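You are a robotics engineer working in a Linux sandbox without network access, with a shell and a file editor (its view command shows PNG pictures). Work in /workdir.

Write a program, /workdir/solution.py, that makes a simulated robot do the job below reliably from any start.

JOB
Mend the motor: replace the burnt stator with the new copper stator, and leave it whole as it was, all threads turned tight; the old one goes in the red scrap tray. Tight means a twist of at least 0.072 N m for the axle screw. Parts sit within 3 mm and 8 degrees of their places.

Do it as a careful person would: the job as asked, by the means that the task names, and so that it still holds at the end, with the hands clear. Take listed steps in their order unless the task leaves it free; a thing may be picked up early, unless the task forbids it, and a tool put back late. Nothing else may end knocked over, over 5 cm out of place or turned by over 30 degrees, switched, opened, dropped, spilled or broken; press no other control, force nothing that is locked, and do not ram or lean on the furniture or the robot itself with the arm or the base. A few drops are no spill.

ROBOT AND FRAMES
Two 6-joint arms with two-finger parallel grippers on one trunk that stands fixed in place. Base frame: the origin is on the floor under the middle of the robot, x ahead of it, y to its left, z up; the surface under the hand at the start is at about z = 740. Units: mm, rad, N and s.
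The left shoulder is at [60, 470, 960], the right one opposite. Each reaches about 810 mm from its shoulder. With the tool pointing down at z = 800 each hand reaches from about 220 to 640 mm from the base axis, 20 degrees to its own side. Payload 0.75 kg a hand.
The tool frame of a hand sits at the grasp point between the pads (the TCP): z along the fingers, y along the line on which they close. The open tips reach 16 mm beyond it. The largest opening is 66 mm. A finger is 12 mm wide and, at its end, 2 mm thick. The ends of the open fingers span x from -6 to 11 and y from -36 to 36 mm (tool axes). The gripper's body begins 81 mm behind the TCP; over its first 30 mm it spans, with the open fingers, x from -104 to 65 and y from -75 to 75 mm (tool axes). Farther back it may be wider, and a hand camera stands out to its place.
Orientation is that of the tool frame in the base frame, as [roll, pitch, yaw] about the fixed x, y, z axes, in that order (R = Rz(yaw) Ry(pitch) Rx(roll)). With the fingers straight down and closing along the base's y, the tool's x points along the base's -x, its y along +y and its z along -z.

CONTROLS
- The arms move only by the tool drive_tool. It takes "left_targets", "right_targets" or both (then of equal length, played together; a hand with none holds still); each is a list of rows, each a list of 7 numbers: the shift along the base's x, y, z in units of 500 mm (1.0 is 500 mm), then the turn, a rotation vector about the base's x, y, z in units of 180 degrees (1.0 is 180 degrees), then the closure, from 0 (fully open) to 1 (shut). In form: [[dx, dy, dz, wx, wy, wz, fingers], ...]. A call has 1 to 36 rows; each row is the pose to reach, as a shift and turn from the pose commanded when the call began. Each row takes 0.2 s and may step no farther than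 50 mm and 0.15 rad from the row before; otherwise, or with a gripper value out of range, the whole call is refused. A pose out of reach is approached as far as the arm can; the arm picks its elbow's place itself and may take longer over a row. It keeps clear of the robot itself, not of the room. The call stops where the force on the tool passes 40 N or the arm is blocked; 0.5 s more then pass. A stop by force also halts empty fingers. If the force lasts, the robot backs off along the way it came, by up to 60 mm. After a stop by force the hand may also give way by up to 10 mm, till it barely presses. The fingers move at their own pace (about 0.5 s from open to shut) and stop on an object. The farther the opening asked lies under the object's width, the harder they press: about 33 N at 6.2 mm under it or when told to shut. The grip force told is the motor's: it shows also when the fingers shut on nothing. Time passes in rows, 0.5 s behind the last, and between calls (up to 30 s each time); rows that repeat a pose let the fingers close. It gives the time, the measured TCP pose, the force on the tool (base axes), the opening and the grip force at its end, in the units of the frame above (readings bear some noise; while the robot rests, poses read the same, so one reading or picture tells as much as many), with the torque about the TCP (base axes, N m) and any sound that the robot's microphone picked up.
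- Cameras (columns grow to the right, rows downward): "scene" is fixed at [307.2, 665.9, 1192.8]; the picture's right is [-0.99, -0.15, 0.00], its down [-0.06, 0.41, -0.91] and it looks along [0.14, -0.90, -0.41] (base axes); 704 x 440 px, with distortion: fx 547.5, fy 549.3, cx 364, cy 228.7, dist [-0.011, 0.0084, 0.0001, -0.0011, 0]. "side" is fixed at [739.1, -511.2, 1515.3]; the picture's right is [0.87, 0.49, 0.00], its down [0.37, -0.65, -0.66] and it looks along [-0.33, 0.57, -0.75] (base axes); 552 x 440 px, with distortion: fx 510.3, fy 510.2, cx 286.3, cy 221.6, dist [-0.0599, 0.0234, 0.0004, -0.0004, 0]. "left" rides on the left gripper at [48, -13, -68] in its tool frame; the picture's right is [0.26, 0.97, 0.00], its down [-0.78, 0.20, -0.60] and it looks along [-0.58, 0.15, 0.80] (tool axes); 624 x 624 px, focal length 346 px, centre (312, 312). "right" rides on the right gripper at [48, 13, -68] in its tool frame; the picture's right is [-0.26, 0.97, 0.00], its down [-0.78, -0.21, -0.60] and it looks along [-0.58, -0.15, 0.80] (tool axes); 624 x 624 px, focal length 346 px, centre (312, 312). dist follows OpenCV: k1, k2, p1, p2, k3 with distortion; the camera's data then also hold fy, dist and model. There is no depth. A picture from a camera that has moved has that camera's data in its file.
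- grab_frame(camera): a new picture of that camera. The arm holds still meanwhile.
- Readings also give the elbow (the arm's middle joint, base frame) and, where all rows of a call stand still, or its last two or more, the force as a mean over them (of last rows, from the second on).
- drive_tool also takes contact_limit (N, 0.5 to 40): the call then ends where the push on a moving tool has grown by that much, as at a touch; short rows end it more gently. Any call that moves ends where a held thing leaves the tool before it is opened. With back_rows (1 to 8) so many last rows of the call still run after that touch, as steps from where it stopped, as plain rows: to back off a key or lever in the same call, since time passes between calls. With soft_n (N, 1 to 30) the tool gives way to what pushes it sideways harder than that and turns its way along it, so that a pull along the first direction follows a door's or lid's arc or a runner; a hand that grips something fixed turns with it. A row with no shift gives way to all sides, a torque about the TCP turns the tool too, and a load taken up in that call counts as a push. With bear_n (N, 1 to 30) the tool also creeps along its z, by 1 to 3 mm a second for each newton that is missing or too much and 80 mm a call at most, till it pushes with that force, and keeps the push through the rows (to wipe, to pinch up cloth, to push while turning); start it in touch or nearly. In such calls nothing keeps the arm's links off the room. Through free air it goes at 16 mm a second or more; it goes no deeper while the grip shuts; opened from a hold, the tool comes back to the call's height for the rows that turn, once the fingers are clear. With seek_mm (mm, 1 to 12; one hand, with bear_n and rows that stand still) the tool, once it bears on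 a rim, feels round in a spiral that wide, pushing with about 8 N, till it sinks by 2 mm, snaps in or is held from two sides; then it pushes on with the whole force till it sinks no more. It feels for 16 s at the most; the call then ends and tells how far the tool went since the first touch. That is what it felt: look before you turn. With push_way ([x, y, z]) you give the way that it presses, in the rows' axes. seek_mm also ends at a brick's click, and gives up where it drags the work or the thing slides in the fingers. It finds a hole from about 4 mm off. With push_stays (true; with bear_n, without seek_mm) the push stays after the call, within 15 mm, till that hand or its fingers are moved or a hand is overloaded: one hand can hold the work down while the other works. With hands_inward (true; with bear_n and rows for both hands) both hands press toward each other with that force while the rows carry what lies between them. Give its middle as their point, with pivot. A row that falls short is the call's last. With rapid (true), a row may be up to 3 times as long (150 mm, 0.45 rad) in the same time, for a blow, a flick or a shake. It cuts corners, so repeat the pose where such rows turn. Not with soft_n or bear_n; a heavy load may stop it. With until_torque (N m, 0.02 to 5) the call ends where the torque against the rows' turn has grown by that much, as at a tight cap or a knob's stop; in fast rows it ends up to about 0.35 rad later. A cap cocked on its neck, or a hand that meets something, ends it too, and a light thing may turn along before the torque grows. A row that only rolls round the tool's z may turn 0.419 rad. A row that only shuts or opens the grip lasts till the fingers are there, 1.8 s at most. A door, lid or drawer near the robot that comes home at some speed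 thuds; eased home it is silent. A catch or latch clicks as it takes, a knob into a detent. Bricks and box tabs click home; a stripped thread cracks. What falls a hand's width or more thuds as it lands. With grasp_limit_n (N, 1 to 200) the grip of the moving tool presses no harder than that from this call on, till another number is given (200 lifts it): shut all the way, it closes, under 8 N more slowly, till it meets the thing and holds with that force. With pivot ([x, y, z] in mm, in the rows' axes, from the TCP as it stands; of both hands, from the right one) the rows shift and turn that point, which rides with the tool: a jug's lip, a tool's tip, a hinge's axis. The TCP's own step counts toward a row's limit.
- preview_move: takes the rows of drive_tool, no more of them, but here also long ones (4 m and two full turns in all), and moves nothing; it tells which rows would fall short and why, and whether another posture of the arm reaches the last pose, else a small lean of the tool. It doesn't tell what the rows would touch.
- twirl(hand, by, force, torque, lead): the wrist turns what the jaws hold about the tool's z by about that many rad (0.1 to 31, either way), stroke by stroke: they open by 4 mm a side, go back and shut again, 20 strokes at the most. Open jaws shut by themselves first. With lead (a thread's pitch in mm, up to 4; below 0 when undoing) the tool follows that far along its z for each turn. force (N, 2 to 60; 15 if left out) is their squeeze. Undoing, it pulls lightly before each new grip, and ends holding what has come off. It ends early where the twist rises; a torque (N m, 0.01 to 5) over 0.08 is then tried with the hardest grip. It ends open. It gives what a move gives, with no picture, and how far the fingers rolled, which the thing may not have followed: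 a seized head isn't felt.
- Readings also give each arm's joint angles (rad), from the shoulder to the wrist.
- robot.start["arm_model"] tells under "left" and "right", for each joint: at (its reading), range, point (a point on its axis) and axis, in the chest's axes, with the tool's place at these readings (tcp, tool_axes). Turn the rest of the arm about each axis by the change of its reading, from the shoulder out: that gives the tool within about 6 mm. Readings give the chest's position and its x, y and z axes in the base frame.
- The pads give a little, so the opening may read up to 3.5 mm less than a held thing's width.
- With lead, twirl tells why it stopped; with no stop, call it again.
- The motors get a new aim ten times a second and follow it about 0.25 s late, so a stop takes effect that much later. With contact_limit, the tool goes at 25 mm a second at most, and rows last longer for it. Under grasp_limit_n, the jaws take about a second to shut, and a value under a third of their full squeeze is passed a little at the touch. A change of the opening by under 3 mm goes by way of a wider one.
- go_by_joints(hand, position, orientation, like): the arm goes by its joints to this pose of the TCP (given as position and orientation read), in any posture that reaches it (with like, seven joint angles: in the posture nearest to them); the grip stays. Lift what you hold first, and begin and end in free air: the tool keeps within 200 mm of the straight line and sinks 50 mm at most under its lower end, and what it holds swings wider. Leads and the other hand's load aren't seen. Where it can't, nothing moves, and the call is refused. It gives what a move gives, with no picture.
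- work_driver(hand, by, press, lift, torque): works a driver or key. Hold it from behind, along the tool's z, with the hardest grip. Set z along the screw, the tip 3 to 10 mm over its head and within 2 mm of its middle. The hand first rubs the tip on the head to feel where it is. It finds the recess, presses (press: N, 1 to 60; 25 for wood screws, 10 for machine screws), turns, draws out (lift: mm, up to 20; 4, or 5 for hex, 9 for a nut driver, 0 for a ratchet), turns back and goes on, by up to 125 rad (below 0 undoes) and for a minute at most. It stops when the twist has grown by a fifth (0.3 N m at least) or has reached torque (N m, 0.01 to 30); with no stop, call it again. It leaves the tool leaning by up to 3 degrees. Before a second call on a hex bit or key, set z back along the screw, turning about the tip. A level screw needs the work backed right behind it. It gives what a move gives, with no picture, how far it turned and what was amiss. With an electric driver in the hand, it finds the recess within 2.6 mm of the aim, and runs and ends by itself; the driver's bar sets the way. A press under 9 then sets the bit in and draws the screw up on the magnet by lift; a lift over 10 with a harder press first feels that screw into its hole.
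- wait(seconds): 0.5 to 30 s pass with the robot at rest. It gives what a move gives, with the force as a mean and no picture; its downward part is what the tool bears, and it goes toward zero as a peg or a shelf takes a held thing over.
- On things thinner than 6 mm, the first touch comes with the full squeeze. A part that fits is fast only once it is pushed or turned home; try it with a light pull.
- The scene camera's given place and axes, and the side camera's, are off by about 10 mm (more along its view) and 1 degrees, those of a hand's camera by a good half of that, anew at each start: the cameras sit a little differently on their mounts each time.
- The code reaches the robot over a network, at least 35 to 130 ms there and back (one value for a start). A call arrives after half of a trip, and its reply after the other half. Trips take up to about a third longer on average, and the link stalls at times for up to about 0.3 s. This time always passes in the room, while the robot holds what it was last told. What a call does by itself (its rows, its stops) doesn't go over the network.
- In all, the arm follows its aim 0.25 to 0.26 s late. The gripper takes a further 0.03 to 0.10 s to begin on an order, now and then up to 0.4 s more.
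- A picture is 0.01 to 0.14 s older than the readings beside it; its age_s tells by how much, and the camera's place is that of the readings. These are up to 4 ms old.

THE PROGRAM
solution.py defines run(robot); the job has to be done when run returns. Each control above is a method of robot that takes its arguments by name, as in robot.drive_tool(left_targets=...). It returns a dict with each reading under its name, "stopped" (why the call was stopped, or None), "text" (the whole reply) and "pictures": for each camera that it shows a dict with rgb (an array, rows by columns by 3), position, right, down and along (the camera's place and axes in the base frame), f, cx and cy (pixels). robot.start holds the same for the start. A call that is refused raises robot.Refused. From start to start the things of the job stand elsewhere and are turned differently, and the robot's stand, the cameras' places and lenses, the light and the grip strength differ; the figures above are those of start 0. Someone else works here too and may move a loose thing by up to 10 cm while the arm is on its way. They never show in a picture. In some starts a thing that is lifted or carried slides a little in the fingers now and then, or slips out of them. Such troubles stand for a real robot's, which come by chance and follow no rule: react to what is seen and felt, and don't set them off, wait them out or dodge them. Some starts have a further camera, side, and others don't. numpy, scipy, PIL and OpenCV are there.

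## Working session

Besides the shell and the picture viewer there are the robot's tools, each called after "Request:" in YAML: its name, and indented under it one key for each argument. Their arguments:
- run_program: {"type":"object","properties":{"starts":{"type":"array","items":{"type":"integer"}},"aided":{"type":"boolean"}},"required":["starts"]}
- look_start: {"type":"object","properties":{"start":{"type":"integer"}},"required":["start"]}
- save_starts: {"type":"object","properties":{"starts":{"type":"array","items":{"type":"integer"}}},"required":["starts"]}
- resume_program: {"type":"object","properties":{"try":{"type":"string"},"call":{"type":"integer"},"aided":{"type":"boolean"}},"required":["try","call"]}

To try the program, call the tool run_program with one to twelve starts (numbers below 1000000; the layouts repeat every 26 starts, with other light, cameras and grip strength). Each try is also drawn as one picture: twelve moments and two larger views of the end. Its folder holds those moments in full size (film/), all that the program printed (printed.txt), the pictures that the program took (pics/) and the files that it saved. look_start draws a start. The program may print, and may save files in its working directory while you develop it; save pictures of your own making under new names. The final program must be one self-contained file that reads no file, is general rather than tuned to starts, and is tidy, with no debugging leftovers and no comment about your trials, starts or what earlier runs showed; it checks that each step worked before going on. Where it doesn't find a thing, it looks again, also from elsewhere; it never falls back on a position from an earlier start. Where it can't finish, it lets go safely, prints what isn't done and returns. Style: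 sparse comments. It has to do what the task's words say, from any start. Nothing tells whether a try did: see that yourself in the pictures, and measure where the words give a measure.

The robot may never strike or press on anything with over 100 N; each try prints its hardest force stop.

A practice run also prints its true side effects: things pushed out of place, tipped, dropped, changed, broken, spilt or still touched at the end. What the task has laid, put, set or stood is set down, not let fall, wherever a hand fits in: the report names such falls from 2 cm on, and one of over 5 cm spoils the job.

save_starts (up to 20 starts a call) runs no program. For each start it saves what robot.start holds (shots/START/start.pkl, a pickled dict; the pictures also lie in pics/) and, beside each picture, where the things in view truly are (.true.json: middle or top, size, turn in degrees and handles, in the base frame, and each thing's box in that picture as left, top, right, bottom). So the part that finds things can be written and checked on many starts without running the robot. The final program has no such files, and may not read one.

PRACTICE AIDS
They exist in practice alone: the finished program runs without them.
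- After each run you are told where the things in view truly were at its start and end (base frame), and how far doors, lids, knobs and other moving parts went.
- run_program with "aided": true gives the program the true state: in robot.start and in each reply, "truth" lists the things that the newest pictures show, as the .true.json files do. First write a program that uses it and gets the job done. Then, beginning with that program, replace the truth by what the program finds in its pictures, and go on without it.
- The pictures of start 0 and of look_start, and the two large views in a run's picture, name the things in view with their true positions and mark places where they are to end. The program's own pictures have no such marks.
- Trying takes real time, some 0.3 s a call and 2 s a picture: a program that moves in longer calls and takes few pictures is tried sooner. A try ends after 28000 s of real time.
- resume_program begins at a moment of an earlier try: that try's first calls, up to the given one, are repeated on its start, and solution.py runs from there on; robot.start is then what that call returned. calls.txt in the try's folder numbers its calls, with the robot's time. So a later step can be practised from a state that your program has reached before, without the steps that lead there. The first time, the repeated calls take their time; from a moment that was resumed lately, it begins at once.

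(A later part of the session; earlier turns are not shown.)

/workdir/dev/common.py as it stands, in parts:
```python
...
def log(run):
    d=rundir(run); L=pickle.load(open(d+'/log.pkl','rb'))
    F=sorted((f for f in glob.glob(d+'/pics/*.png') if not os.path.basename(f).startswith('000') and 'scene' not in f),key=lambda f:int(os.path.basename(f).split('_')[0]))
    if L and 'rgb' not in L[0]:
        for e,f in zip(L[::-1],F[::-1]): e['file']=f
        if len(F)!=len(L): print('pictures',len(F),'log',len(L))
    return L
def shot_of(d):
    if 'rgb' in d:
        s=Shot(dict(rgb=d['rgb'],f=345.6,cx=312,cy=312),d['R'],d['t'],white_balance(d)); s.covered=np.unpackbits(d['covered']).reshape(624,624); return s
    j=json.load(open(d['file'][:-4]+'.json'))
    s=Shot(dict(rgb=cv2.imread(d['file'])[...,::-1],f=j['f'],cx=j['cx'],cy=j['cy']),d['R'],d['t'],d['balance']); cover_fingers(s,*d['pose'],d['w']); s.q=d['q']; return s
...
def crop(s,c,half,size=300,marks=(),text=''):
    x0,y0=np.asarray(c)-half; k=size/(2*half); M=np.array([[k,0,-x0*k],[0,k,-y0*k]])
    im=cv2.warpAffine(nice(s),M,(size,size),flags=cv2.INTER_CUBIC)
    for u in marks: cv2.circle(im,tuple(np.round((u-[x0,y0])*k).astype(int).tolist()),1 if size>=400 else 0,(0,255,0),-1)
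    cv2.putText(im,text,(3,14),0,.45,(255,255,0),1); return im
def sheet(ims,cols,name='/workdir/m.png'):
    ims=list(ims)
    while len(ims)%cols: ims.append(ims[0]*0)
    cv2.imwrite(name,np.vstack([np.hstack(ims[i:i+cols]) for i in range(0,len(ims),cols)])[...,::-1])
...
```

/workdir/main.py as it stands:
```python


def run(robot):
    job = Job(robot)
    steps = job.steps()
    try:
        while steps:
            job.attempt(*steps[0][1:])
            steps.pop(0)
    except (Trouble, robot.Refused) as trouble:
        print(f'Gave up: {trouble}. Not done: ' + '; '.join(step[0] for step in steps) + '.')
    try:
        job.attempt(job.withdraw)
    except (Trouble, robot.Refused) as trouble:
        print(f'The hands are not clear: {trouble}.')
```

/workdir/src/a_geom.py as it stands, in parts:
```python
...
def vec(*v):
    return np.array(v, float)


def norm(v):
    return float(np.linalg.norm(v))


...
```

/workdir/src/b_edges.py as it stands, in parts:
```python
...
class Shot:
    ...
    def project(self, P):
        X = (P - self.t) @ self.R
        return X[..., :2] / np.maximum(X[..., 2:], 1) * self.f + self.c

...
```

```bash
cd /workdir && cat src/g_job.py src/main.py dbg.py dev/x_slip.py 2>/dev/null; ls dev src
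```

```text
# The screw stands this far along the tool's x, so that its head lies well on the pads.
PINCH = 1.5
# A cross recess that follows a stroke of either angle looks least like itself.
LONG_STROKE, SHORT_STROKE = 1.75 * np.pi, .75 * np.pi


class Job(Hands):
    def __init__(self, robot):
        super().__init__(robot)
        self.screw = Screw()

    def survey(self):
        """Find the motor, calibrate each arm on it, and map the table."""
        right, left = self.right, self.left
        left.jump(left.joints_for(*left.to_site(vec(300, 400, 1020), facing(0))))
        shots = []
        for x, y, yaw in LOOKOUTS:
            p, R = right.to_site(vec(x, y, 1000), facing(yaw))
            right.move(p, R) if right.in_step else right.jump(right.joints_for(p, R))
            shots.append(right.look())
        self.busy = right
        fits = [fit for fit in (spot_motor(shot, np.arange(-1.5, 1.6, .1)) for shot in shots) if fit]
        if not fits:
            raise Trouble("can't find the motor")
        best = max(fits, key=lambda fit: fit.count)
        right.shift_site(best.t * [1, 1, 0])
        right.site = right.site[0] @ spin(azimuth(best.R[:, 0])), right.site[1]
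        self.calibrate(right, shots, ((70, 190, -.6, .1), (100, 175, -.2, .3), (25, 180, -1.2, 0), (10, 120, -.6, 0)))
        left.site, left_shots = right.site, []
        for x, y, yaw in LOOKOUTS[1::3]:
            self.travel(left, *left.to_site(vec(x, -y, 1000), facing(-yaw)))
            left_shots.append(left.look())
        self.calibrate(left, left_shots, ((300, 215, 0, .35), (220, 190, .5, .35), (170, 170, -.4, .3), (130, 140, 0, .4)))
        for thing in (self.tray, self.copper):
            fit = self.best_find(thing, shots + left_shots)
            if fit:
                thing.R, thing.t = fit.R, fit.t
        self.bench.redraw()
        self.lean = tilt(right.leaned(90 * UP, DOWN, 32))
        self.heading = heading_of(self.grasp(self.burnt, self.best_grasp(right, self.burnt)[1], 0)[1])

    def level(self):
        """The bell, seen from close by, gives the site's exact height."""
        arm, bell = self.right, self.bell
        self.travel(arm, (SCREW + 28) * UP, facing(self.heading, self.lean))
        shot = arm.look()
        for _ in range(2):
            self.sight(bell, shot)
            arm.shift_site((bell.t[2] - bell.seat) * UP)
            arm.place_camera(shot)
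            self.anchor(arm, shot)
            bell.t, bell.home = bell.seat * UP, bell.R

    def calibrate(self, arm, shots, stances):
        def use(shot):
            arm.place_camera(shot)
            fit = spot_motor(shot, (-.1, 0, .1))
            if fit and norm(fit.t[:2]) < (30 if arm.views else 90):
                arm.calibrate(shot, fit)

        def chart():
            for shot in shots if arm.views else ():
                arm.place_camera(shot)
                self.bench.add(shot)

        for shot in shots:
            use(shot)
        if arm is self.right:
            chart()
        for back, height, turn, lean in stances:
            outward = arm.outward(np.zeros(3))
            R = facing(outward + turn, lean)
            p = arm.within_reach(height * UP - back * spin(outward)[:, 0], R)
            while p[2] < CEILING and self.bench.clearance(arm, p, R, OPEN) < 1.5 * MARGIN:
                p = arm.within_reach(p + 8 * UP, R)
            self.travel(arm, p, R)
            shots.append(arm.look())
            use(shots[-1])
        if len(arm.views) < 2 or np.abs(arm.offsets).max() > .16:
            arm.views, arm.offsets = [], np.zeros(6)
            raise Trouble(f"the {arm.hand} hand doesn't see the motor well enough")
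        chart()

    def over_screw(self, roll):
        """Bring the open fingers over the screw with the wrist at roll; tells how far the screw stands out."""
        arm = self.right
        arm.grip(26)
        near = self.busy is arm and norm(arm.p[:2]) < 8 and arm.p[2] < SCREW + 25 and tilt(arm.R) < .1
        if not (near and arm.in_step):
            R = arm.leaned((SCREW + 28) * UP, levelled(arm.R) if near else facing(arm.outward(np.zeros(3)) - roll), 8)
            self.travel(arm, (SCREW + 28) * UP, R)
            arm.jump(arm.joints_for((SCREW + 21) * UP, R))
        arm.roll(roll)
        shot = arm.look()
        self.anchor(arm, shot)
        # It stands in the axle's hole or, failing that, on its rim.
        fit = (self.screw.fit(shot, np.eye(3), (SCREW + 4) * UP, (.3, .3, 6), (.01, .01, 0))
               or self.screw.fit(shot, np.eye(3), (SCREW + 9) * UP, (3, 3, 1), (.01, .01, 0)))
        if not fit:
            raise Trouble("can't see the screw's head")
        self.screw.t = fit.t
        return fit.t[2] - SCREW, shot

    def pinch(self):
        """Shut the fingers on the screw's head, with their tips just over the washer."""
        arm = self.right
        R = arm.leaned((SCREW + 21) * UP, levelled(arm.R), 8)
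        tips = WASHER + 1.6 + .6 * np.clip(self.screw.t[2] - SCREW - 1.5, 0, 2.5)
        p = np.r_[self.screw.t[:2], tips] - R @ [PINCH, 0, TIP]
        if norm((arm.p - p)[:2]) > 1.2 or abs(arm.p[2] - p[2]) > .9:
            arm.land(p + .5 * UP, R, 1.2, .9, 6, 8 * UP)
        if norm((arm.p - p)[:2]) > 2.5 or not -1.2 < arm.p[2] - p[2] < 2.2:
            return False
        arm.grip(0)
        return 6.5 < arm.width < 10

    def undo_screw(self, strokes=8):
        for _ in range(2 * strokes + 4):
            self.over_screw(ROLL)
            strokes -= self.pinch() and self.right.twist(-ROLL)
            if not strokes:
                return
        raise Trouble("the screw doesn't come out")

    def tighten(self):
        """Run the screw in, then go on in short strokes till its head twice fails to follow the hardest grip."""
        arm, before, stalls, strokes = self.right, None, 0, 7
        for _ in range(24):
            rise, shot = self.over_screw(-ROLL)
            recess = self.screw.recess(shot)
            if before is not None:
                stalls = stalls + 1 if likeness(recess, before) > .87 else 0
            if stalls >= 2 and rise < 3:
                return
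            before = None
            if self.pinch():
                whole = arm.twist((LONG_STROKE if strokes > 0 else SHORT_STROKE) - ROLL)
                strokes = strokes - (rise < 7) if whole or rise > 3 else 0
                before = recess if arm.q[5] > 1.8 - ROLL else None
        raise Trouble("the screw doesn't get tight")

    def take_off(self, part):
        arm = self.right
        if arm.load is not part:
            if not part.mounted:
                return
            try:
                self.take(arm, part)
            except Stuck:
                if part is self.bell:
                    self.undo_screw(3)
                raise
        self.park(arm, arm)

    def scrap(self):
        part, tray = self.burnt, self.tray
        for _ in range(6):
            if tray.t is None:
                self.hunt(tray)
            arm = next((arm for arm in (self.right, self.left) if arm.load is part), None)
            if arm is None:
                if tray.holds(part.t):
                    return
                arm = self.right if part.mounted else self.arm_for(part, self.nearer_arm(tray.t))
                self.take(arm, part)
            places = tray.places(part.radius + 6)
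            cost, place, R = self.best_set_down(arm, places, np.linalg.norm(places - tray.t, axis=1) / 40)
            if cost == np.inf:
                self.park(arm, self.left if arm is self.right else self.right)
                self.take(self.left if arm is self.right else self.right, part)
                continue
            self.travel(arm, self.standing(arm, place, R) + 75 * UP, R)
            if self.sight(tray, self.look(arm), 20) < 6:
                self.travel(arm, self.standing(arm, place, R) + 45 * UP, R)
                if self.set_down(arm, place, R):
                    self.sight(part, arm.look())
        raise Trouble("the burnt stator isn't in the tray")

    def arm_for(self, part, wanted):
        return min((self.right, self.left), key=lambda arm: self.best_grasp(arm, part)[0] + (arm is not wanted))

    def seat_pose(self, part):
        """Cost and tool axes with which the right hand best holds its load upright on the axle, turned as it was."""
        arm, options = self.right, []
        for turn in np.arange(0, 6.2, part.period or np.pi / 6):
            R = spin(turn) @ part.home @ arm.held[0].T
            p = part.seat * UP - R @ arm.held[1]
            reach = arm.slack(p + 60 * UP, R) > 0 and tilt(R) < max(.2, self.lean + .1)
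            options.append((self.costs(arm, p, R, part.opening, self.bench.parts)[0] if reach else np.inf, R))
        return min(options, key=lambda option: option[0])

    def fetch(self, part):
        """Get a part into the right hand so that it can go on the axle, by way of the table if need be."""
        right = self.right
        for _ in range(4):
            if part not in (right.load, self.left.load):
                if part.t is None:
                    self.hunt(part)
                elif part is self.copper and not part.inspected:
                    self.inspect(part)
                self.take(self.arm_for(part, right), part)
            arm = right if right.load is part else self.left
            self.look(arm)
            if arm is right and self.seat_pose(part)[0] < np.inf:
                return
            self.park(arm, right)
        raise Trouble(f"can't get a good hold of the {part.name}")

    def line_up(self, part, aim):
        """Hold a part just over where it enters, true by the pictures; gives the tool's pose with the part seated."""
        arm = self.right
        for _ in range(3):
            cost, R = self.seat_pose(part)
            if cost == np.inf:
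                raise Trouble(f'the {part.name} has turned in the fingers')
            arm.land(aim + (part.seat + part.entry + 4) * UP - R @ arm.held[1], R, .6, 2, worst=9)
            self.anchor(arm, self.look(arm))
            foot = part.t - part.height * part.R[:, 2] - aim
            if norm(foot[:2]) < .7 and tilt(part.R) < .04:
                break
        return aim + part.seat * UP - R @ arm.held[1], R

    def put_on(self, part):
        arm = self.right
        if part.mounted and arm.load is not part:
            return
        self.fetch(part)
        R = self.seat_pose(part)[1]
        self.travel(arm, (AXLE + part.height + 18) * UP - R @ arm.held[1], R)
        self.anchor(arm, self.look(arm))
        for aim in np.vstack([np.zeros((3, 3)), ring(.6, 0, 4)[0]]):
            p, R = self.line_up(part, aim)
            if arm.lower(p, R):
                self.anchor(arm, self.look(arm))
                if part.mounted:
                    break
            arm.move(p + (part.entry + 14) * UP, R, step=6)
        else:
            raise Trouble(f"the {part.name} doesn't go on the axle")
        self.release(arm)
        shot = arm.look()
        self.anchor(arm, shot)
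        fit = part.fit(shot, levelled(part.R), part.seat * UP, (.5, .5, 6), (.015, .015, .2))
        if not fit or fit.t[2] > part.seat + 2.8:
            raise Lost(part, "doesn't sit on the axle")
        part.R, part.t = levelled(fit.R), part.seat * UP

    def recover(self):
        arm = self.busy
        if arm:
            if not arm.load:
                arm.relax()
                arm.grip(min(OPEN, arm.width + 14))
            p, R = arm.pose
            if p[2] < 130:
                arm.move(arm.within_reach(p + 45 * UP, R), R, step=10)

    def attempt(self, step, *args):
        lost = None
        for remaining in range(5, -1, -1):
            try:
                if lost:
                    self.hunt(lost)
                lost = None
                return step(*args)
            except Trouble as trouble:
                if not remaining:
                    raise
                print(f'{trouble}; trying again')
                lost = getattr(trouble, 'thing', lost)
                self.recover()

    def steps(self):
        return [('look over the table', self.survey), ('measure the motor', self.level), ('undo the screw', self.undo_screw),
                ('take off the rotor bell', self.take_off, self.bell), ('take off the bearing', self.take_off, self.bearing),
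                ('put the burnt stator in the tray', self.scrap), ('put on the copper stator', self.put_on, self.copper),
                ('put on the bearing', self.put_on, self.bearing), ('put on the rotor bell', self.put_on, self.bell),
                ('turn the screw tight', self.tighten)]

    def withdraw(self):
        arm = self.busy
        if arm:
            if arm.load:
                self.park(arm, arm)
            self.recover()
            self.rest(arm)


import resource, pickle, builtins, time, os, sys, types, traceback
np.set_printoptions(precision=2, suppress=True, linewidth=220)
LOG = []
_G = globals()
_f = open('out.txt', 'w')
def print(*a, **k):
    builtins.print(*a, **k, file=_f, flush=True)
NAMES = {'rotor bell': 'rotor bell', 'bearing': 'ball bearing', 'copper stator': 'copper stator', 'burnt stator': 'burnt stator', 'scrap tray': 'red scrap tray'}
class Spy:
    def __init__(s, robot):
        global SPY
        SPY = s; s.r = robot; s.start = robot.start; s.Refused = robot.Refused; s.known = {}; s.n = 0; s.t = 0; s.motor = None; s.take(robot.start)
    def take(s, r):
        s.t = r.get('t', s.t)
        for t in r.get('truth') or []:
            if 'centre' in t: s.known[t['name']] = dict(t, n=s.n)
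        if s.motor is None and 'rotor bell' in s.known: s.motor = np.array(s.known['rotor bell']['centre']) * [1, 1, 0] + [0, 0, 750]
    def __getattr__(s, name):
        f = getattr(s.r, name)
        def g(**k):
            s.n += 1
            if s.n > MAX_CALLS: raise RuntimeError('too many calls')
            try: r = f(**k)
            except s.Refused as e:
                print('  #%d %s REFUSED' % (s.n, name), e); raise
            s.take(r)
            extra = [l for l in r['text'].split('\n') if not l.startswith(('left_', 'right_', 'chest', 't:', 'taken', 'right joints', 'left joints', 'stopped in'))]
            if extra or r['stopped']: print('  #%d %.0fs %s' % (s.n, s.t, name), {a: b for a, b in k.items() if 'targets' not in a and name != 'go_by_joints'}, r['stopped'], extra)
            return r
        return g
    def true(s, name):
        t = s.known.get(NAMES.get(name, name))
        return '' if not t else 'TRUE %s y%d t%d (%d)' % (np.array(t['centre']) - s.motor, t['yaw'], t['tilt'], s.n - t['n'])
TAG = ['']
def wrapm(cls, name, after=None, before=None):
    f = getattr(cls, name)
    def g(self, *a, **k):
        n = SPY.n
        if before: before(self, *a, **k)
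        r = f(self, *a, **k)
        if after: after(self, r, SPY.n - n, *a, **k)
        return r
    setattr(cls, name, g)
def _lk(self, s, n):
    s.log = dict(n=SPY.n, hand=self.hand, tag=TAG[0], R=s.R, t=s.t, q=s.q, w=self.width, pose=self.pose, site=self.site, balance=self.balance, held=self.load and self.held, load=self.load and self.load.name,
        truth={k: (v['centre'], v['yaw'], v['tilt']) for k, v in SPY.known.items()}, motor=SPY.motor, mount=self.mount, offsets=self.offsets, time=SPY.t, fits=[]); LOG.append(s.log)
wrapm(Arm, 'look', _lk)
wrapm(Arm, 'place_camera', lambda self, r, n, s: hasattr(s, 'log') and s.log.update(R=s.R, t=s.t, pose=self.place(s.q), site=self.site))
wrapm(Arm, 'land', lambda self, r, n, p, R, *a, **k: print('      land', r, n, 'at', p, 'miss', self.p - p, np.degrees(rotvec(self.R @ R.T)).round(1), 'sag', (self.sag * 1000).round(0)))
wrapm(Arm, 'calibrate', lambda self, r, n, s, f: print('    cal', self.hand, '%.2f' % f.share, f.count, f.t, 'site', self.site[1], np.degrees(self.offsets)))
wrapm(Arm, 'shift_site', lambda self, r, n, by: print('      shift', by))
def _fit(self, f, n, shot, R, t, *a, **k):
    if f and hasattr(shot, 'log'):
        P = self.outline((shot.t - f.t) @ f.R)[0]; shot.log['marks'] = np.vstack([shot.log.get('marks', np.zeros((0, 2))), shot.project(P @ f.R.T + f.t)]); shot.log['fits'].append((self.name, f.R, f.t))
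    if TAG[0] != 'survey': print('      #%d fit' % SPY.n, self.name, *(('m%.2f s%.2f n%d' % (f.match, f.share, f.count), f.t, 'd', f.t - t, np.degrees(between(UP, f.R[:, 2]))[:2].round(1), 'y%.1f' % np.degrees(azimuth(f.R[:, 0]))) if f else ('NONE', t)), SPY.true(self.name))
wrapm(Thing, 'fit', _fit)
wrapm(Hands, 'travel', lambda self, r, n, arm, p, R: print('    #%d travel' % SPY.n, arm.hand, n, p.round(0), 'yaw %.0f lean %.0f' % (np.degrees(heading_of(R)), np.degrees(tilt(R))), 'miss', (arm.p - p).round(0)))
wrapm(Hands, 'best_grasp', lambda self, r, n, arm, part: print('    grasp', arm.hand, part.name, np.array(r)))
wrapm(Hands, 'best_set_down', lambda self, r, n, arm, *a: print('    spot', arm.hand, '%.2f' % r[0], r[1]))
wrapm(Hands, 'lift', lambda self, r, n, arm, m: print('    lifted', arm.p, 'w', arm.width, 'held', arm.held[1]), lambda self, arm, m: print('    #%d gripped' % SPY.n, arm.p, 'w', arm.width))
wrapm(Hands, 'measure_load', lambda self, r, n, arm, s: print('      held', arm.held[1], np.degrees(between(-UP, arm.held[0][:, 2]))[:2].round(1), 'w', arm.width))
wrapm(Hands, 'release', None, lambda self, arm: (arm.carry_along(), print('    #%d release at' % SPY.n, arm.load.t, 'F', arm.reading('contact_force'))))
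wrapm(Hands, 'hunt', None, lambda self, t: print('  HUNT', t.name, t.t))
wrapm(Job, 'over_screw', lambda self, r, n, roll: print('    #%d screw %.2f' % (SPY.n, r[0]), SPY.true('axle screw'), SPY.true('brass cup washer')))
wrapm(Job, 'pinch', lambda self, r, n: print('    pinch', r, n, 'w', self.right.width, self.right.p, self.right.reading('contact_force'), 'grip', self.right.reading('finger_force'), SPY.true('rotor bell')))
wrapm(Arm, 'twist', lambda self, r, n, a: print('    twist', r, '%.2f of %.2f' % (self.q[5], a), self.p, 'w', self.width, 'F', self.reading('contact_force'), 'T', self.reading('torque')))
wrapm(Arm, 'lower', lambda self, r, n, p, R: print('    lower', r, n, self.p - p, 'F', self.reading('contact_force')))
TRACE = []
_play = Arm.play
def _pl(self, aims, *a, **k):
    a0, q0, n, step = self.aim, self.q, SPY.n, self.in_step
    try: return _play(self, aims, *a, **k)
    finally: TRACE.append(dict(n=SPY.n, hand=self.hand, a0=a0, q0=q0, aims=np.array(aims), a1=self.aim, q=self.q, raw=np.array(self.reading('joint angles'))[JOINTS], load=self.load and self.load.name, by=sys._getframe(1).f_code.co_name, sag=self.sag, step=step, F=self.reading('contact_force'), w=self.width, p=self.p))
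Arm.play = _pl
_likeness = likeness
def likeness(a, b):
    r = _likeness(a, b); print('    likeness %.3f' % r); return r
def _reg():
    m = types.ModuleType(_G['__name__']); m.__dict__.update(_G); sys.modules[_G['__name__']] = m
def save(job, i):
    _reg(); job.right.robot = job.left.robot = None
    pickle.dump((SPY.n, SPY.motor, SPY.known, job), open('state_%s.pkl' % i, 'wb')); job.right.robot = job.left.robot = SPY
def load(path):
    _reg(); SPY.n, SPY.motor, SPY.known, job = pickle.load(open(path, 'rb')); job.right.robot = job.left.robot = SPY
    return job
RESUME = None
TROUBLES = [0]
_recover = Job.recover
def _rec(self):
    TROUBLES[0] += 1
    if TROUBLES[0] > MAX_TROUBLES: raise RuntimeError('too many troubles')
    _recover(self)
Job.recover = _rec
MAX_TROUBLES = 6
MAX_CALLS = 650
STOP = 99
def run(robot):
    robot = Spy(robot); t0 = time.time()
    try:
        job, first = (load('/workdir/runs/%s/state_%d.pkl' % RESUME), RESUME[1]) if RESUME else (Job(robot), 0)
        for i, (name, *step) in enumerate(job.steps() + [('withdraw', job.withdraw)]):
            if i < first or STOP <= i: continue
            save(job, i); TAG[0] = step[0].__name__ + (' ' + step[1].name if step[1:] else '')
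            print('STEP %d %s: call %d, %.0f s, real %.0f s' % (i, name, SPY.n, SPY.t, time.time() - t0))
            job.attempt(*step)
            if i == 0: print('   things', job.tray.t, job.copper.t, 'driver', job.bench.driver, 'heading', np.degrees(job.heading), 'lean %.2f' % job.lean, job.right.mount_known, job.left.mount_known)
        print('DONE call %d, %.0f s, real %.0f s, cpu %.0f s, %.0f MB' % (SPY.n, SPY.t, time.time() - t0, time.process_time(), resource.getrusage(0).ru_maxrss / 1024))
    except Exception: print(traceback.format_exc())
    finally: pickle.dump(LOG, open('log.pkl', 'wb')); pickle.dump(TRACE, open('trace.pkl', 'wb'))
import random
RNG = random.Random(int(time.time() * 1e6) % 1000003 + os.getpid())
SLIP = dict(at=None, left=3, p={'rotor bell': .5, 'bearing': .4, 'copper stator': .5, 'burnt stator': .5}, span=(1, 6))
MAX_TROUBLES, MAX_CALLS = 9, 750
_lift = Hands.lift
def _li(self, arm, mounted):
    SLIP['at'] = SPY.t + RNG.uniform(*SLIP['span']) if SLIP['left'] and RNG.random() < SLIP['p'][arm.load.name] else None
    SLIP['arm'] = arm
    return _lift(self, arm, mounted)
Hands.lift = _li
def _drive(s, **k):
    f = Spy.__getattr__(s, 'drive_tool'); key = next(a for a in k if 'targets' in a); rows = k[key]
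    if SLIP['at'] is None or not SLIP['arm'].load or rows[-1][6] < .99 or SLIP['at'] > s.t + .2 * len(rows) + .6 or SLIP['arm'].hand not in key: return f(**k)
    i = int(np.clip((SLIP['at'] - s.t) / .2, 0, len(rows) - 1)); SLIP['at'] = None; SLIP['left'] -= 1; arm = SLIP['arm']
    w = 1 - min(arm.width + 8, 66) / 66
    r = f(**{key: rows[:i] + [r[:6] + [w] for r in rows[i:i + 2]]}); arm.note(r); at = arm.p
    f(**{key: [[0, 0, 0, 0, 0, 0, w]] * 3})
    Spy.__getattr__(s, 'grab_frame')(camera='scene')
    print('SLIP', arm.load.name, 'from', at.round(0), '->', s.true(arm.load.name), *([s.true('brass cup washer'), s.true('axle screw')] if 'bell' in arm.load.name else []))
    r = dict(f(**{key: [[0, 0, 0, 0, 0, 0, 1.]]})); r['stopped'] = 'fake'
    return r
Spy.drive_tool = _drive
dev:
c1.py
c2.py
c_arm_old.py
common.py
core0.py
d1.py
ed.py
g1.py
g2.py
g3.py
g4.pkl
g4.py
g5.py
g6.pkl
g6.py
g7.pkl
g7.py
g8.py
k1.py
k2.py
k3.py
kin.py
ld.py
map.py
mv.py
pin.py
r1.py
r2.py
shape.py
sheet.py
src_037
t1.py
t10.py
t11.py
t12.py
t13.py
t14.py
t15.py
t16.py
t2.py
t3.py
t4.py
t5.py
t6.py
t7.py
t8.py
t9.py
tr.py
v1.py
v2.py
v3.py
v4.py
v5.py
v6.py
x_seek.py
x_slip.py

src:
a_geom.py
b_edges.py
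c_arm.py
d_things.py
e_bench.py
f_hands.py
g_job.py
```

```bash
cd /workdir && cat main.py && ls runs | tail -30 && cat dev/ed.py && cat dev/sheet.py dev/ld.py dev/common.py && cat s.py
```

```text
def run(robot):
    job = Job(robot)
    steps = job.steps()
    try:
        while steps:
            job.attempt(*steps[0][1:])
            steps.pop(0)
    except (Trouble, robot.Refused) as trouble:
        print(f'Gave up: {trouble}. Not done: ' + '; '.join(step[0] for step in steps) + '.')
    try:
        job.attempt(job.withdraw)
    except (Trouble, robot.Refused) as trouble:
        print(f'The hands are not clear: {trouble}.')
038_start25
039_start2
040_start10
040_start11
040_start12
040_start13
040_start15
040_start16
040_start3
040_start4
040_start5
040_start7
040_start8
040_start9
041_start10
041_start11
041_start13
041_start15
041_start17
041_start23
041_start24
041_start5
042_start18
042_start19
042_start20
042_start21
042_start22
042_start27
042_start29
042_start32
def sub(f,a,b,n=1):
    f='/workdir/'+f if '/' in f or f.endswith('.py') else __import__('glob').glob('/workdir/src/'+f+'*')[0]
    s=open(f).read(); assert s.count(a)==n or (n==0 and a in s),(f,s.count(a),a); open(f,'w').write(s.replace(a,b))
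def cut(f,a,b,new=''):
    f='/workdir/'+f if '/' in f or f.endswith('.py') else __import__('glob').glob('/workdir/src/'+f+'*')[0]
    s=open(f).read(); assert s.count(a)==1,(f,s.count(a),a); i=s.index(a); j=len(s) if b is None else s.index(b,i+1); open(f,'w').write(s[:i]+new+s[j:])
exec(open('/workdir/dev/common.py').read())
# sheet.py run cols size cx,cy,half indices/tags
L=log(sys.argv[1]);cols=int(sys.argv[2]);size=int(sys.argv[3]);cx,cy,half=map(int,sys.argv[4].split(','))
idx=[]
for a in sys.argv[5:]:
    if a.lstrip('-').isdigit(): idx.append(int(a))
    elif a[0]=='#': idx+=[i for i,d in enumerate(L) if d['n']==int(a[1:])]
    elif ':' in a: idx+=list(range(len(L)))[slice(*[int(v) if v else None for v in a.split(':')])]
    else: idx+=[i for i,d in enumerate(L) if a in d['tag']]
sheet([crop(shot_of(L[i]),(cx,cy),half,size,L[i].get('marks',()),'%d #%s %s'%(i,L[i].get('n'),L[i]['tag'])) for i in idx or range(len(L))],cols)
exec(open('/workdir/dev/common.py').read())
import types
def state(run,i):
    m=types.ModuleType('<run_path>'); m.__dict__.update(globals()); sys.modules['<run_path>']=m
    return pickle.load(open(rundir(run)+'/state_%d.pkl'%i,'rb'))[3]
import glob,pickle,sys,json,os
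import numpy as np
for f in sorted(glob.glob('/workdir/src/*.py')): exec(compile(open(f).read(),f,'exec'))
np.set_printoptions(precision=2,suppress=True,linewidth=190)
def start(n): return pickle.load(open('/workdir/shots/%d/start.pkl'%n,'rb'))
def chain(n,hand='right'):
    d=start(n); return Chain(d['arm_model'][hand],np.array(d['chest position']))
def truth(n):
    t={}
    for f in glob.glob('/workdir/shots/%d/pics/*.true.json'%n):
        for x in json.load(open(f))['things']: t[x['name']]=x
    return t
def rundir(run):
    if run=='-': return sorted(glob.glob('/workdir/runs/*'))[-1]
    g=glob.glob('/workdir/runs/'+run) or glob.glob('/workdir/runs/'+run+'*'); return sorted(g)[0]
def log(run):
    d=rundir(run); L=pickle.load(open(d+'/log.pkl','rb'))
    F=sorted((f for f in glob.glob(d+'/pics/*.png') if not os.path.basename(f).startswith('000') and 'scene' not in f),key=lambda f:int(os.path.basename(f).split('_')[0]))
    if L and 'rgb' not in L[0]:
        for e,f in zip(L[::-1],F[::-1]): e['file']=f
        if len(F)!=len(L): print('pictures',len(F),'log',len(L))
    return L
def shot_of(d):
    if 'rgb' in d:
        s=Shot(dict(rgb=d['rgb'],f=345.6,cx=312,cy=312),d['R'],d['t'],white_balance(d)); s.covered=np.unpackbits(d['covered']).reshape(624,624); return s
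    j=json.load(open(d['file'][:-4]+'.json'))
    s=Shot(dict(rgb=cv2.imread(d['file'])[...,::-1],f=j['f'],cx=j['cx'],cy=j['cy']),d['R'],d['t'],d['balance']); cover_fingers(s,*d['pose'],d['w']); s.q=d['q']; return s
def nice(s,gamma=.7): return (255*(np.clip(s.image,0,255)/255.)**gamma).astype(np.uint8)
def crop(s,c,half,size=300,marks=(),text=''):
    x0,y0=np.asarray(c)-half; k=size/(2*half); M=np.array([[k,0,-x0*k],[0,k,-y0*k]])
    im=cv2.warpAffine(nice(s),M,(size,size),flags=cv2.INTER_CUBIC)
    for u in marks: cv2.circle(im,tuple(np.round((u-[x0,y0])*k).astype(int).tolist()),1 if size>=400 else 0,(0,255,0),-1)
    cv2.putText(im,text,(3,14),0,.45,(255,255,0),1); return im
def sheet(ims,cols,name='/workdir/m.png'):
    ims=list(ims)
    while len(ims)%cols: ims.append(ims[0]*0)
    cv2.imwrite(name,np.vstack([np.hstack(ims[i:i+cols]) for i in range(0,len(ims),cols)])[...,::-1])
def rel(d,name):
    m=np.array(d['motor'] if 'motor' in d else d['truth']['rotor bell'][0])*[1,1,0]+[0,0,750]; return np.array(d['truth'][name][0])-m
import sys,glob,re,os
D=sorted(glob.glob('/workdir/runs/*')); n=sys.argv[1] if len(sys.argv)>1 else os.path.basename(D[-1])[:3]
for d in sorted((d for d in D if os.path.basename(d).startswith(n)),key=lambda d:int(re.findall(r'start(\d+)',d)[0])):
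    f=d+'/out.txt'
    L=open(f if os.path.exists(f) else d+'/printed.txt').read().split('\n'); step=''
    print('==',os.path.basename(d),' '.join(re.findall(r'call (\d+)',l)[0] for l in L if l.startswith(('STEP','DONE'))),'land-fail',sum('land False' in l for l in L),[l for l in L if l.startswith('DONE')] or 'NOT DONE')
    call=''
    for i,l in enumerate(L):
        if l.startswith('STEP'): step=l[5:7].strip()
        m=re.search(r'#(\d+)',l); call=m.group(1) if m else call
        if l and not l.startswith(('STEP','DONE','   ','  File')) : print('   s%s #%s L%d'%(step,call,i+1),l[:230])
```

```bash
cd /workdir && for s in 18 19 20 29 32 22; do echo "=== $s"; grep -n -E "STEP|SLIP|trying again|HUNT|Trouble|Lost|DONE" runs/042_start$s/out.txt | cut -c1-220; done
```

```text
=== 18
1:STEP 0 look over the table: call 0, 0 s, real 0 s
26:STEP 1 measure the motor: call 34, 46 s, real 111 s
35:STEP 2 undo the screw: call 37, 68 s, real 133 s
82:STEP 3 take off the rotor bell: call 91, 169 s, real 275 s
96:SLIP rotor bell from [ -0.   2. 106.] -> TRUE [ 0.  0. 42.] y-88 t0 (0) TRUE [ 0.  0. 62.] y-88 t0 (0) TRUE [ 0.  0. 66.] y19 t0 (0)
97:the rotor bell slipped out of the fingers; trying again
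98:  HUNT rotor bell [ -2.74   0.61 111.37]
114:SLIP rotor bell from [ 1.  1. 67.] -> TRUE [ 0.  0. 42.] y-88 t0 (0) TRUE [ 0.  1. 62.] y-88 t0 (0) TRUE [ 0.  0. 66.] y19 t0 (0)
124:STEP 4 take off the bearing: call 142, 229 s, real 380 s
145:STEP 5 put the burnt stator in the tray: call 163, 253 s, real 413 s
154:SLIP burnt stator from [ 2.  1. 58.] -> TRUE [ 0.  0. 34.] y-89 t0 (0)
155:the burnt stator slipped out of the fingers; trying again
156:  HUNT burnt stator [-0.72 -0.23 56.31]
183:the burnt stator is not where it was; trying again
184:  HUNT burnt stator [ -92.24 -336.2     7.  ]
207:the burnt stator is not where it was; trying again
208:  HUNT burnt stator [ -93.72 -337.45    7.  ]
234:the burnt stator is not where it was; trying again
235:  HUNT burnt stator [ -91.44 -336.9     7.  ]
260:the burnt stator is not where it was; trying again
261:  HUNT burnt stator [ -94.98 -336.71    7.  ]
297:    raise Lost(thing)
298:<run_path>.Lost: the burnt stator is not where it was
=== 19
1:STEP 0 look over the table: call 0, 0 s, real 2 s
26:STEP 1 measure the motor: call 34, 47 s, real 115 s
35:STEP 2 undo the screw: call 37, 68 s, real 139 s
82:STEP 3 take off the rotor bell: call 94, 174 s, real 287 s
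97:the rotor bell slipped out of the fingers; trying again
98:  HUNT rotor bell [ -1.23   0.11 105.56]
103:STEP 4 take off the bearing: call 119, 207 s, real 339 s
105:the right hand can't get at the bearing; trying again
107:the right hand can't get at the bearing; trying again
109:the right hand can't get at the bearing; trying again
111:the right hand can't get at the bearing; trying again
113:the right hand can't get at the bearing; trying again
125:    raise Trouble(f"the {arm.hand} hand can't get at the {part.name}")
126:<run_path>.Trouble: the right hand can't get at the bearing
=== 20
1:STEP 0 look over the table: call 0, 0 s, real 1 s
26:STEP 1 measure the motor: call 34, 47 s, real 107 s
35:STEP 2 undo the screw: call 37, 63 s, real 123 s
80:STEP 3 take off the rotor bell: call 88, 158 s, real 262 s
92:SLIP rotor bell from [ 1.  0. 80.] -> TRUE [ 0.  0. 42.] y-90 t0 (0) TRUE [ 0.  0. 62.] y-90 t0 (0) TRUE [ 0.  0. 66.] y34 t0 (0)
93:the rotor bell slipped out of the fingers; trying again
94:  HUNT rotor bell [-2.46 -0.56 84.85]
119:STEP 4 take off the bearing: call 133, 212 s, real 353 s
137:STEP 5 put the burnt stator in the tray: call 154, 236 s, real 388 s
144:SLIP burnt stator from [ 2.  1. 73.] -> TRUE [ 0.  0. 34.] y-89 t0 (0)
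145:the burnt stator slipped out of the fingers; trying again
146:  HUNT burnt stator [-1.    0.23 72.47]
177:can't find the burnt stator; trying again
178:  HUNT burnt stator [-1.    0.23 72.47]
206:can't find the burnt stator; trying again
207:  HUNT burnt stator [-1.    0.23 72.47]
235:can't find the burnt stator; trying again
236:  HUNT burnt stator [-1.    0.23 72.47]
266:can't find the burnt stator; trying again
267:  HUNT burnt stator [-1.    0.23 72.47]
308:    raise Trouble(f"can't find the {thing.name}")
309:<run_path>.Trouble: can't find the burnt stator
=== 29
1:STEP 0 look over the table: call 0, 0 s, real 0 s
27:STEP 1 measure the motor: call 37, 52 s, real 110 s
36:STEP 2 undo the screw: call 40, 74 s, real 130 s
82:STEP 3 take off the rotor bell: call 91, 169 s, real 258 s
96:SLIP rotor bell from [ -0.  -1. 109.] -> TRUE [-1. -1. 49.] y-89 t10 (0) TRUE [-4. -8. 69.] y-89 t10 (0) TRUE [-4. -8. 70.] y25 t26 (0)
97:the rotor bell slipped out of the fingers; trying again
98:  HUNT rotor bell [ -2.33  -2.77 113.41]
105:STEP 4 take off the bearing: call 119, 205 s, real 312 s
107:the right hand can't get at the bearing; trying again
109:the right hand can't get at the bearing; trying again
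111:the right hand can't get at the bearing; trying again
113:the right hand can't get at the bearing; trying again
115:the right hand can't get at the bearing; trying again
127:    raise Trouble(f"the {arm.hand} hand can't get at the {part.name}")
128:<run_path>.Trouble: the right hand can't get at the bearing
=== 32
1:STEP 0 look over the table: call 0, 0 s, real 2 s
26:STEP 1 measure the motor: call 34, 44 s, real 104 s
35:STEP 2 undo the screw: call 37, 66 s, real 125 s
85:STEP 3 take off the rotor bell: call 102, 180 s, real 273 s
97:SLIP rotor bell from [ 0.  0. 68.] -> TRUE [ 0.  0. 42.] y-90 t0 (0) TRUE [ 0.  0. 62.] y-91 t0 (0) TRUE [ 0.  0. 66.] y42 t0 (0)
107:STEP 4 take off the bearing: call 128, 212 s, real 332 s
121:SLIP bearing from [-52.  40.  93.] -> TRUE [-58. -10.  -5.] y-54 t180 (0)
122:the bearing slipped out of the fingers; trying again
123:  HUNT bearing [-54.27  38.27  86.73]
129:STEP 5 put the burnt stator in the tray: call 153, 237 s, real 362 s
141:SLIP burnt stator from [ 0.  1. 95.] -> TRUE [ 0.  0. 34.] y-90 t0 (0)
142:the burnt stator slipped out of the fingers; trying again
143:  HUNT burnt stator [-2.24 -1.17 93.65]
162:the right hand can't get at the burnt stator; trying again
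166:the right hand can't get at the burnt stator; trying again
170:the right hand can't get at the burnt stator; trying again
174:the right hand can't get at the burnt stator; trying again
188:    raise Trouble(f"the {arm.hand} hand can't get at the {part.name}")
189:<run_path>.Trouble: the right hand can't get at the burnt stator
=== 22
1:STEP 0 look over the table: call 0, 0 s, real 2 s
26:STEP 1 measure the motor: call 34, 46 s, real 110 s
35:STEP 2 undo the screw: call 37, 63 s, real 128 s
84:STEP 3 take off the rotor bell: call 103, 182 s, real 293 s
105:STEP 4 take off the bearing: call 127, 216 s, real 354 s
126:STEP 5 put the burnt stator in the tray: call 153, 246 s, real 394 s
137:SLIP burnt stator from [ 0. -2. 99.] -> TRUE [-33. -91.   4.] y86 t162 (0)
138:the burnt stator slipped out of the fingers; trying again
139:  HUNT burnt stator [-1.7  -3.84 98.75]
148:the burnt stator is not where it was; trying again
149:  HUNT burnt stator [-32.3  -93.36   7.  ]
162:SLIP burnt stator from [-30. -89.  32.] -> TRUE [-31. -94.   5.] y88 t161 (0)
163:the burnt stator slipped out of the fingers; trying again
164:  HUNT burnt stator [-31.68 -91.4   28.9 ]
186:STEP 6 put on the copper stator: call 227, 334 s, real 506 s
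243:STEP 7 put on the bearing: call 284, 405 s, real 612 s
276:STEP 8 put on the rotor bell: call 308, 431 s, real 653 s
314:DONE call 343, 475 s, real 735 s, cpu 53 s, 213 MB
```

```bash
cd /workdir && sed -n 82,126p runs/042_start19/out.txt | cut -c1-240; sed -n 96,108p runs/042_start29/out.txt | cut -c1-240; python3 dev/sheet.py 042_start19 3 420 312,330,200 -4 -3 -2 -1; cp m.png m1.png; python3 dev/sheet.py 042_start29 3 420 312,330,200 -4 -3 -2 -1
```

```text
STEP 3 take off the rotor bell: call 94, 174 s, real 287 s
    grasp right rotor bell [0.   0.52 0.  ]
    #96 travel right 1 [  3.   1. 101.] yaw 30 lean 0 miss [-1.  1.  2.]
      shift [ 1.07 -0.16 -0.  ]
      #97 fit rotor bell m0.94 s0.97 n101 [-1.04  0.27 57.87] d [-1.04  0.27 -0.13] [-0.2  0.3] y-0.2 TRUE [ 0.  0. 42.] y-90 t0 (0)
      land True 1 at [ 1.56  1.77 79.87] miss [-0.04 -0.47  0.22] [-0.  -0.1  0. ] sag [ -0. -20. -11.   1.   4.   1.]
      shift [ 0.09 -0.01 -0.  ]
      #99 fit rotor bell m0.91 s0.97 n99 [-1.04  0.22 57.99] d [ 0.   -0.05  0.12] [-0.2  0.4] y-0.1 TRUE [ 0.  0. 42.] y-90 t0 (0)
      land True 3 at [ 1.56  1.71 55.99] miss [0.56 0.39 1.08] [0.1 0.1 0.2] sag [ -0. -21.  -8.   2.  -0.   2.]
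      shift [ 0.37  0.29 -0.  ]
      #103 fit rotor bell m0.84 s0.98 n90 [-1.23 -0.26 58.06] d [-0.19 -0.48  0.07] [-0.2  0.2] y-0.0 TRUE [ 0.  0. 42.] y-90 t0 (0)
    #104 gripped [ 1.94  1.71 56.55] w 48.1
    lifted [ 0.7   1.62 98.62] w 49.4 held [ 3.73  0.   -1.51]
    spot right 0.57 [-116.   -4.  -10.]
  #108 197s drive_tool {} stopped in row 1 (right hand): the held thing left the tool; the commanded pose is now the measured one []
the rotor bell slipped out of the fingers; trying again
  HUNT rotor bell [ -1.23   0.11 105.56]
    #115 travel right 4 [-23. -20. 120.] yaw 42 lean 0 miss [-0. -0. -4.]
      #117 fit rotor bell m0.78 s0.55 n59 [ 0.88  0.7  62.28] d [0.88 0.7  4.28] [ 0.3 -0.4] y0.4 TRUE [ 0. -1. 49.] y-87 t8 (0)
    #118 travel right 1 [-29. -26. 127.] yaw 42 lean 0 miss [0. 1. 1.]
      #119 fit rotor bell m0.89 s0.91 n96 [-1.34 -2.16 64.62] d [-2.22 -2.86  2.34] [ 7.6 -1.2] y4.1 TRUE [ 0. -1. 49.] y-87 t8 (0)
STEP 4 take off the bearing: call 119, 207 s, real 339 s
    grasp right bearing [inf  0.  0.]
the right hand can't get at the bearing; trying again
    grasp right bearing [inf  0.  0.]
the right hand can't get at the bearing; trying again
    grasp right bearing [inf  0.  0.]
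the right hand can't get at the bearing; trying again
    grasp right bearing [inf  0.  0.]
the right hand can't get at the bearing; trying again
    grasp right bearing [inf  0.  0.]
the right hand can't get at the bearing; trying again
    grasp right bearing [inf  0.  0.]
Traceback (most recent call last):
  File "solution.py", line 1668, in run
    job.attempt(*step)
    ~~~~~~~~~~~^^^^^^^
  File "solution.py", line 1540, in attempt
    return step(*args)
  File "solution.py", line 1423, in take_off
    self.take(arm, part)
    ~~~~~~~~~^^^^^^^^^^^
  File "solution.py", line 1168, in take
    raise Trouble(f"the {arm.hand} hand can't get at the {part.name}")
<run_path>.Trouble: the right hand can't get at the bearing
SLIP rotor bell from [ -0.  -1. 109.] -> TRUE [-1. -1. 49.] y-89 t10 (0) TRUE [-4. -8. 69.] y-89 t10 (0) TRUE [-4. -8. 70.] y25 t26 (0)
the rotor bell slipped out of the fingers; trying again
  HUNT rotor bell [ -2.33  -2.77 113.41]
    #113 travel right 4 [-25. -23. 120.] yaw 42 lean 0 miss [4. 2. 8.]
      #115 fit rotor bell m0.61 s0.61 n65 [ 0.63  0.04 61.69] d [0.63 0.04 3.69] [ 0.7 -0.3] y4.4 TRUE [-1. -1. 49.] y-89 t10 (0)
    #116 travel right 1 [-29. -27. 127.] yaw 42 lean 0 miss [0. 1. 2.]
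      #117 fit rotor bell m0.80 s0.95 n101 [-2.87 -3.14 64.49] d [-3.5  -3.19  2.8 ] [ 9.1 -5.2] y-0.2 TRUE [-1. -1. 49.] y-89 t10 (0)
    #118 travel right 1 [-37.  14. 127.] yaw -21 lean 0 miss [-1. -1.  1.]
      #119 fit rotor bell m0.81 s0.92 n99 [-3.28 -3.82 64.2 ] d [-3.91 -3.87  2.51] [ 8.7 -4.7] y-0.6 TRUE [-1. -1. 49.] y-89 t10 (0)
STEP 4 take off the bearing: call 119, 205 s, real 312 s
    grasp right bearing [inf  0.  0.]
the right hand can't get at the bearing; trying again
    grasp right bearing [inf  0.  0.]
```

View /workdir/m1.png

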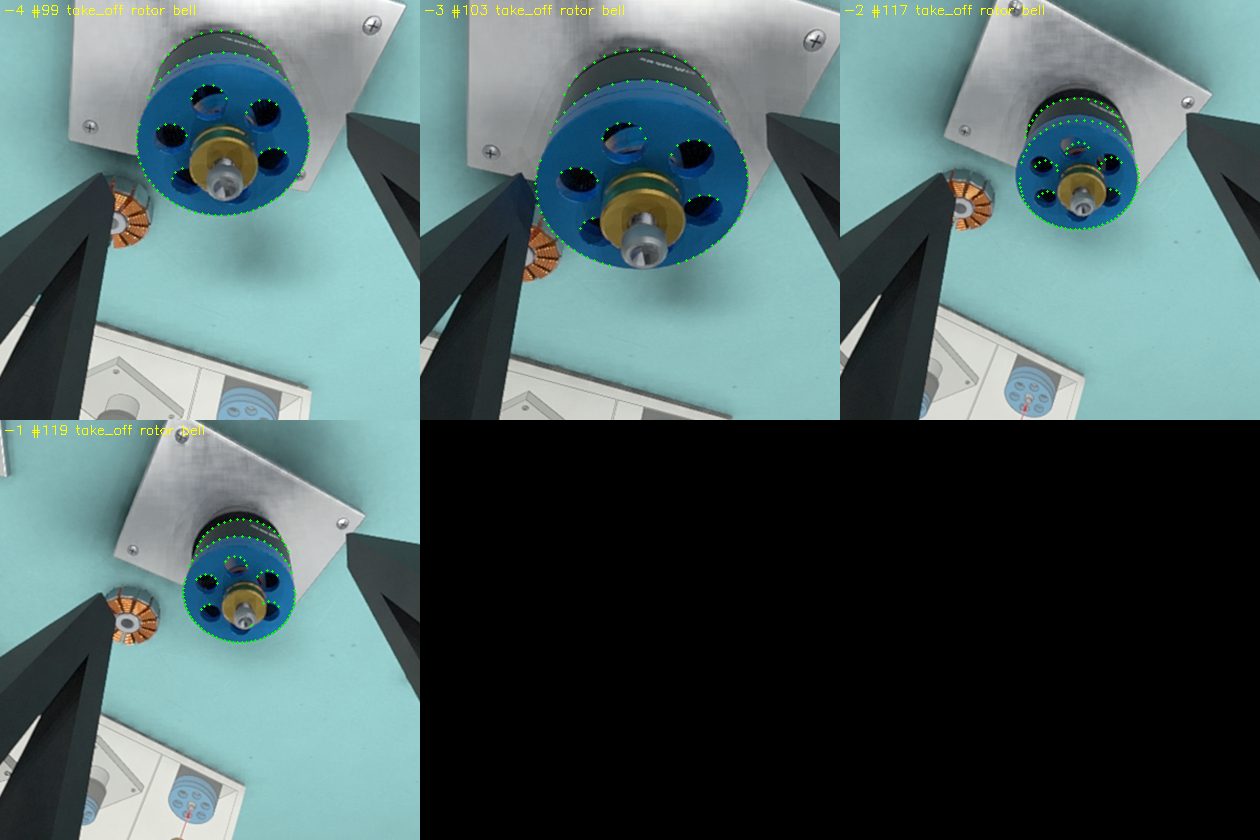

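View /workdir/m.png

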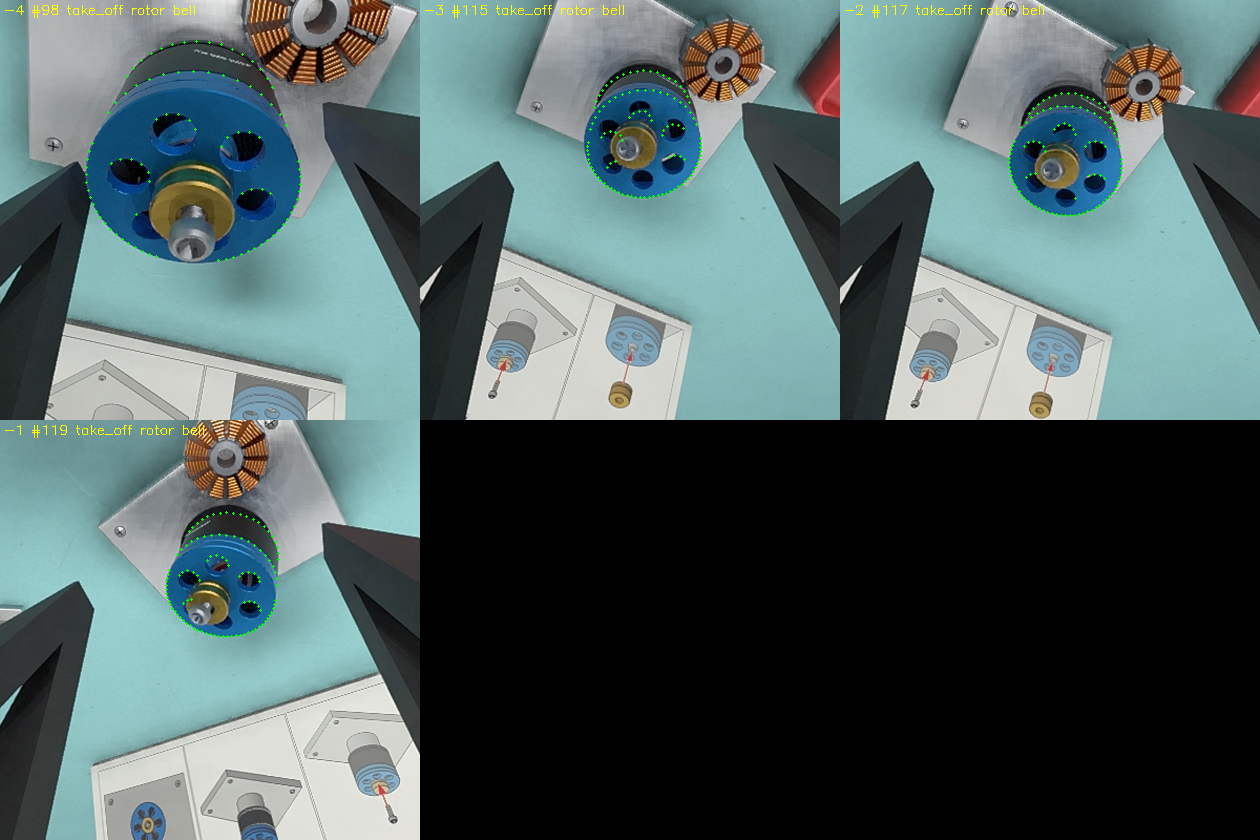

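```bash
cd /workdir && cat > dev/b1.py <<'E'
exec(open('/workdir/dev/common.py').read())
ims=[]
def pick(run,tag,idx):
    L=[d for d in log(run) if tag in d['tag']]
    for i in idx:
        d=L[i]; s=shot_of(d); c=s.project(vec(0,0,35)); k=s.f[0]/norm(s.t-vec(0,0,35))
        im=crop(s,c,int(45*k),300,(),'%s #%d'%(run,d['n'])); ims.append(im)
pick('042_start18','scrap',[3,4,5,6])
pick('042_start20','scrap',[3,4,5,6])
pick('042_start22','scrap',[3,4,5,6])
sheet(ims,4)
E
python3 dev/b1.py
```

```text
(no output)
```

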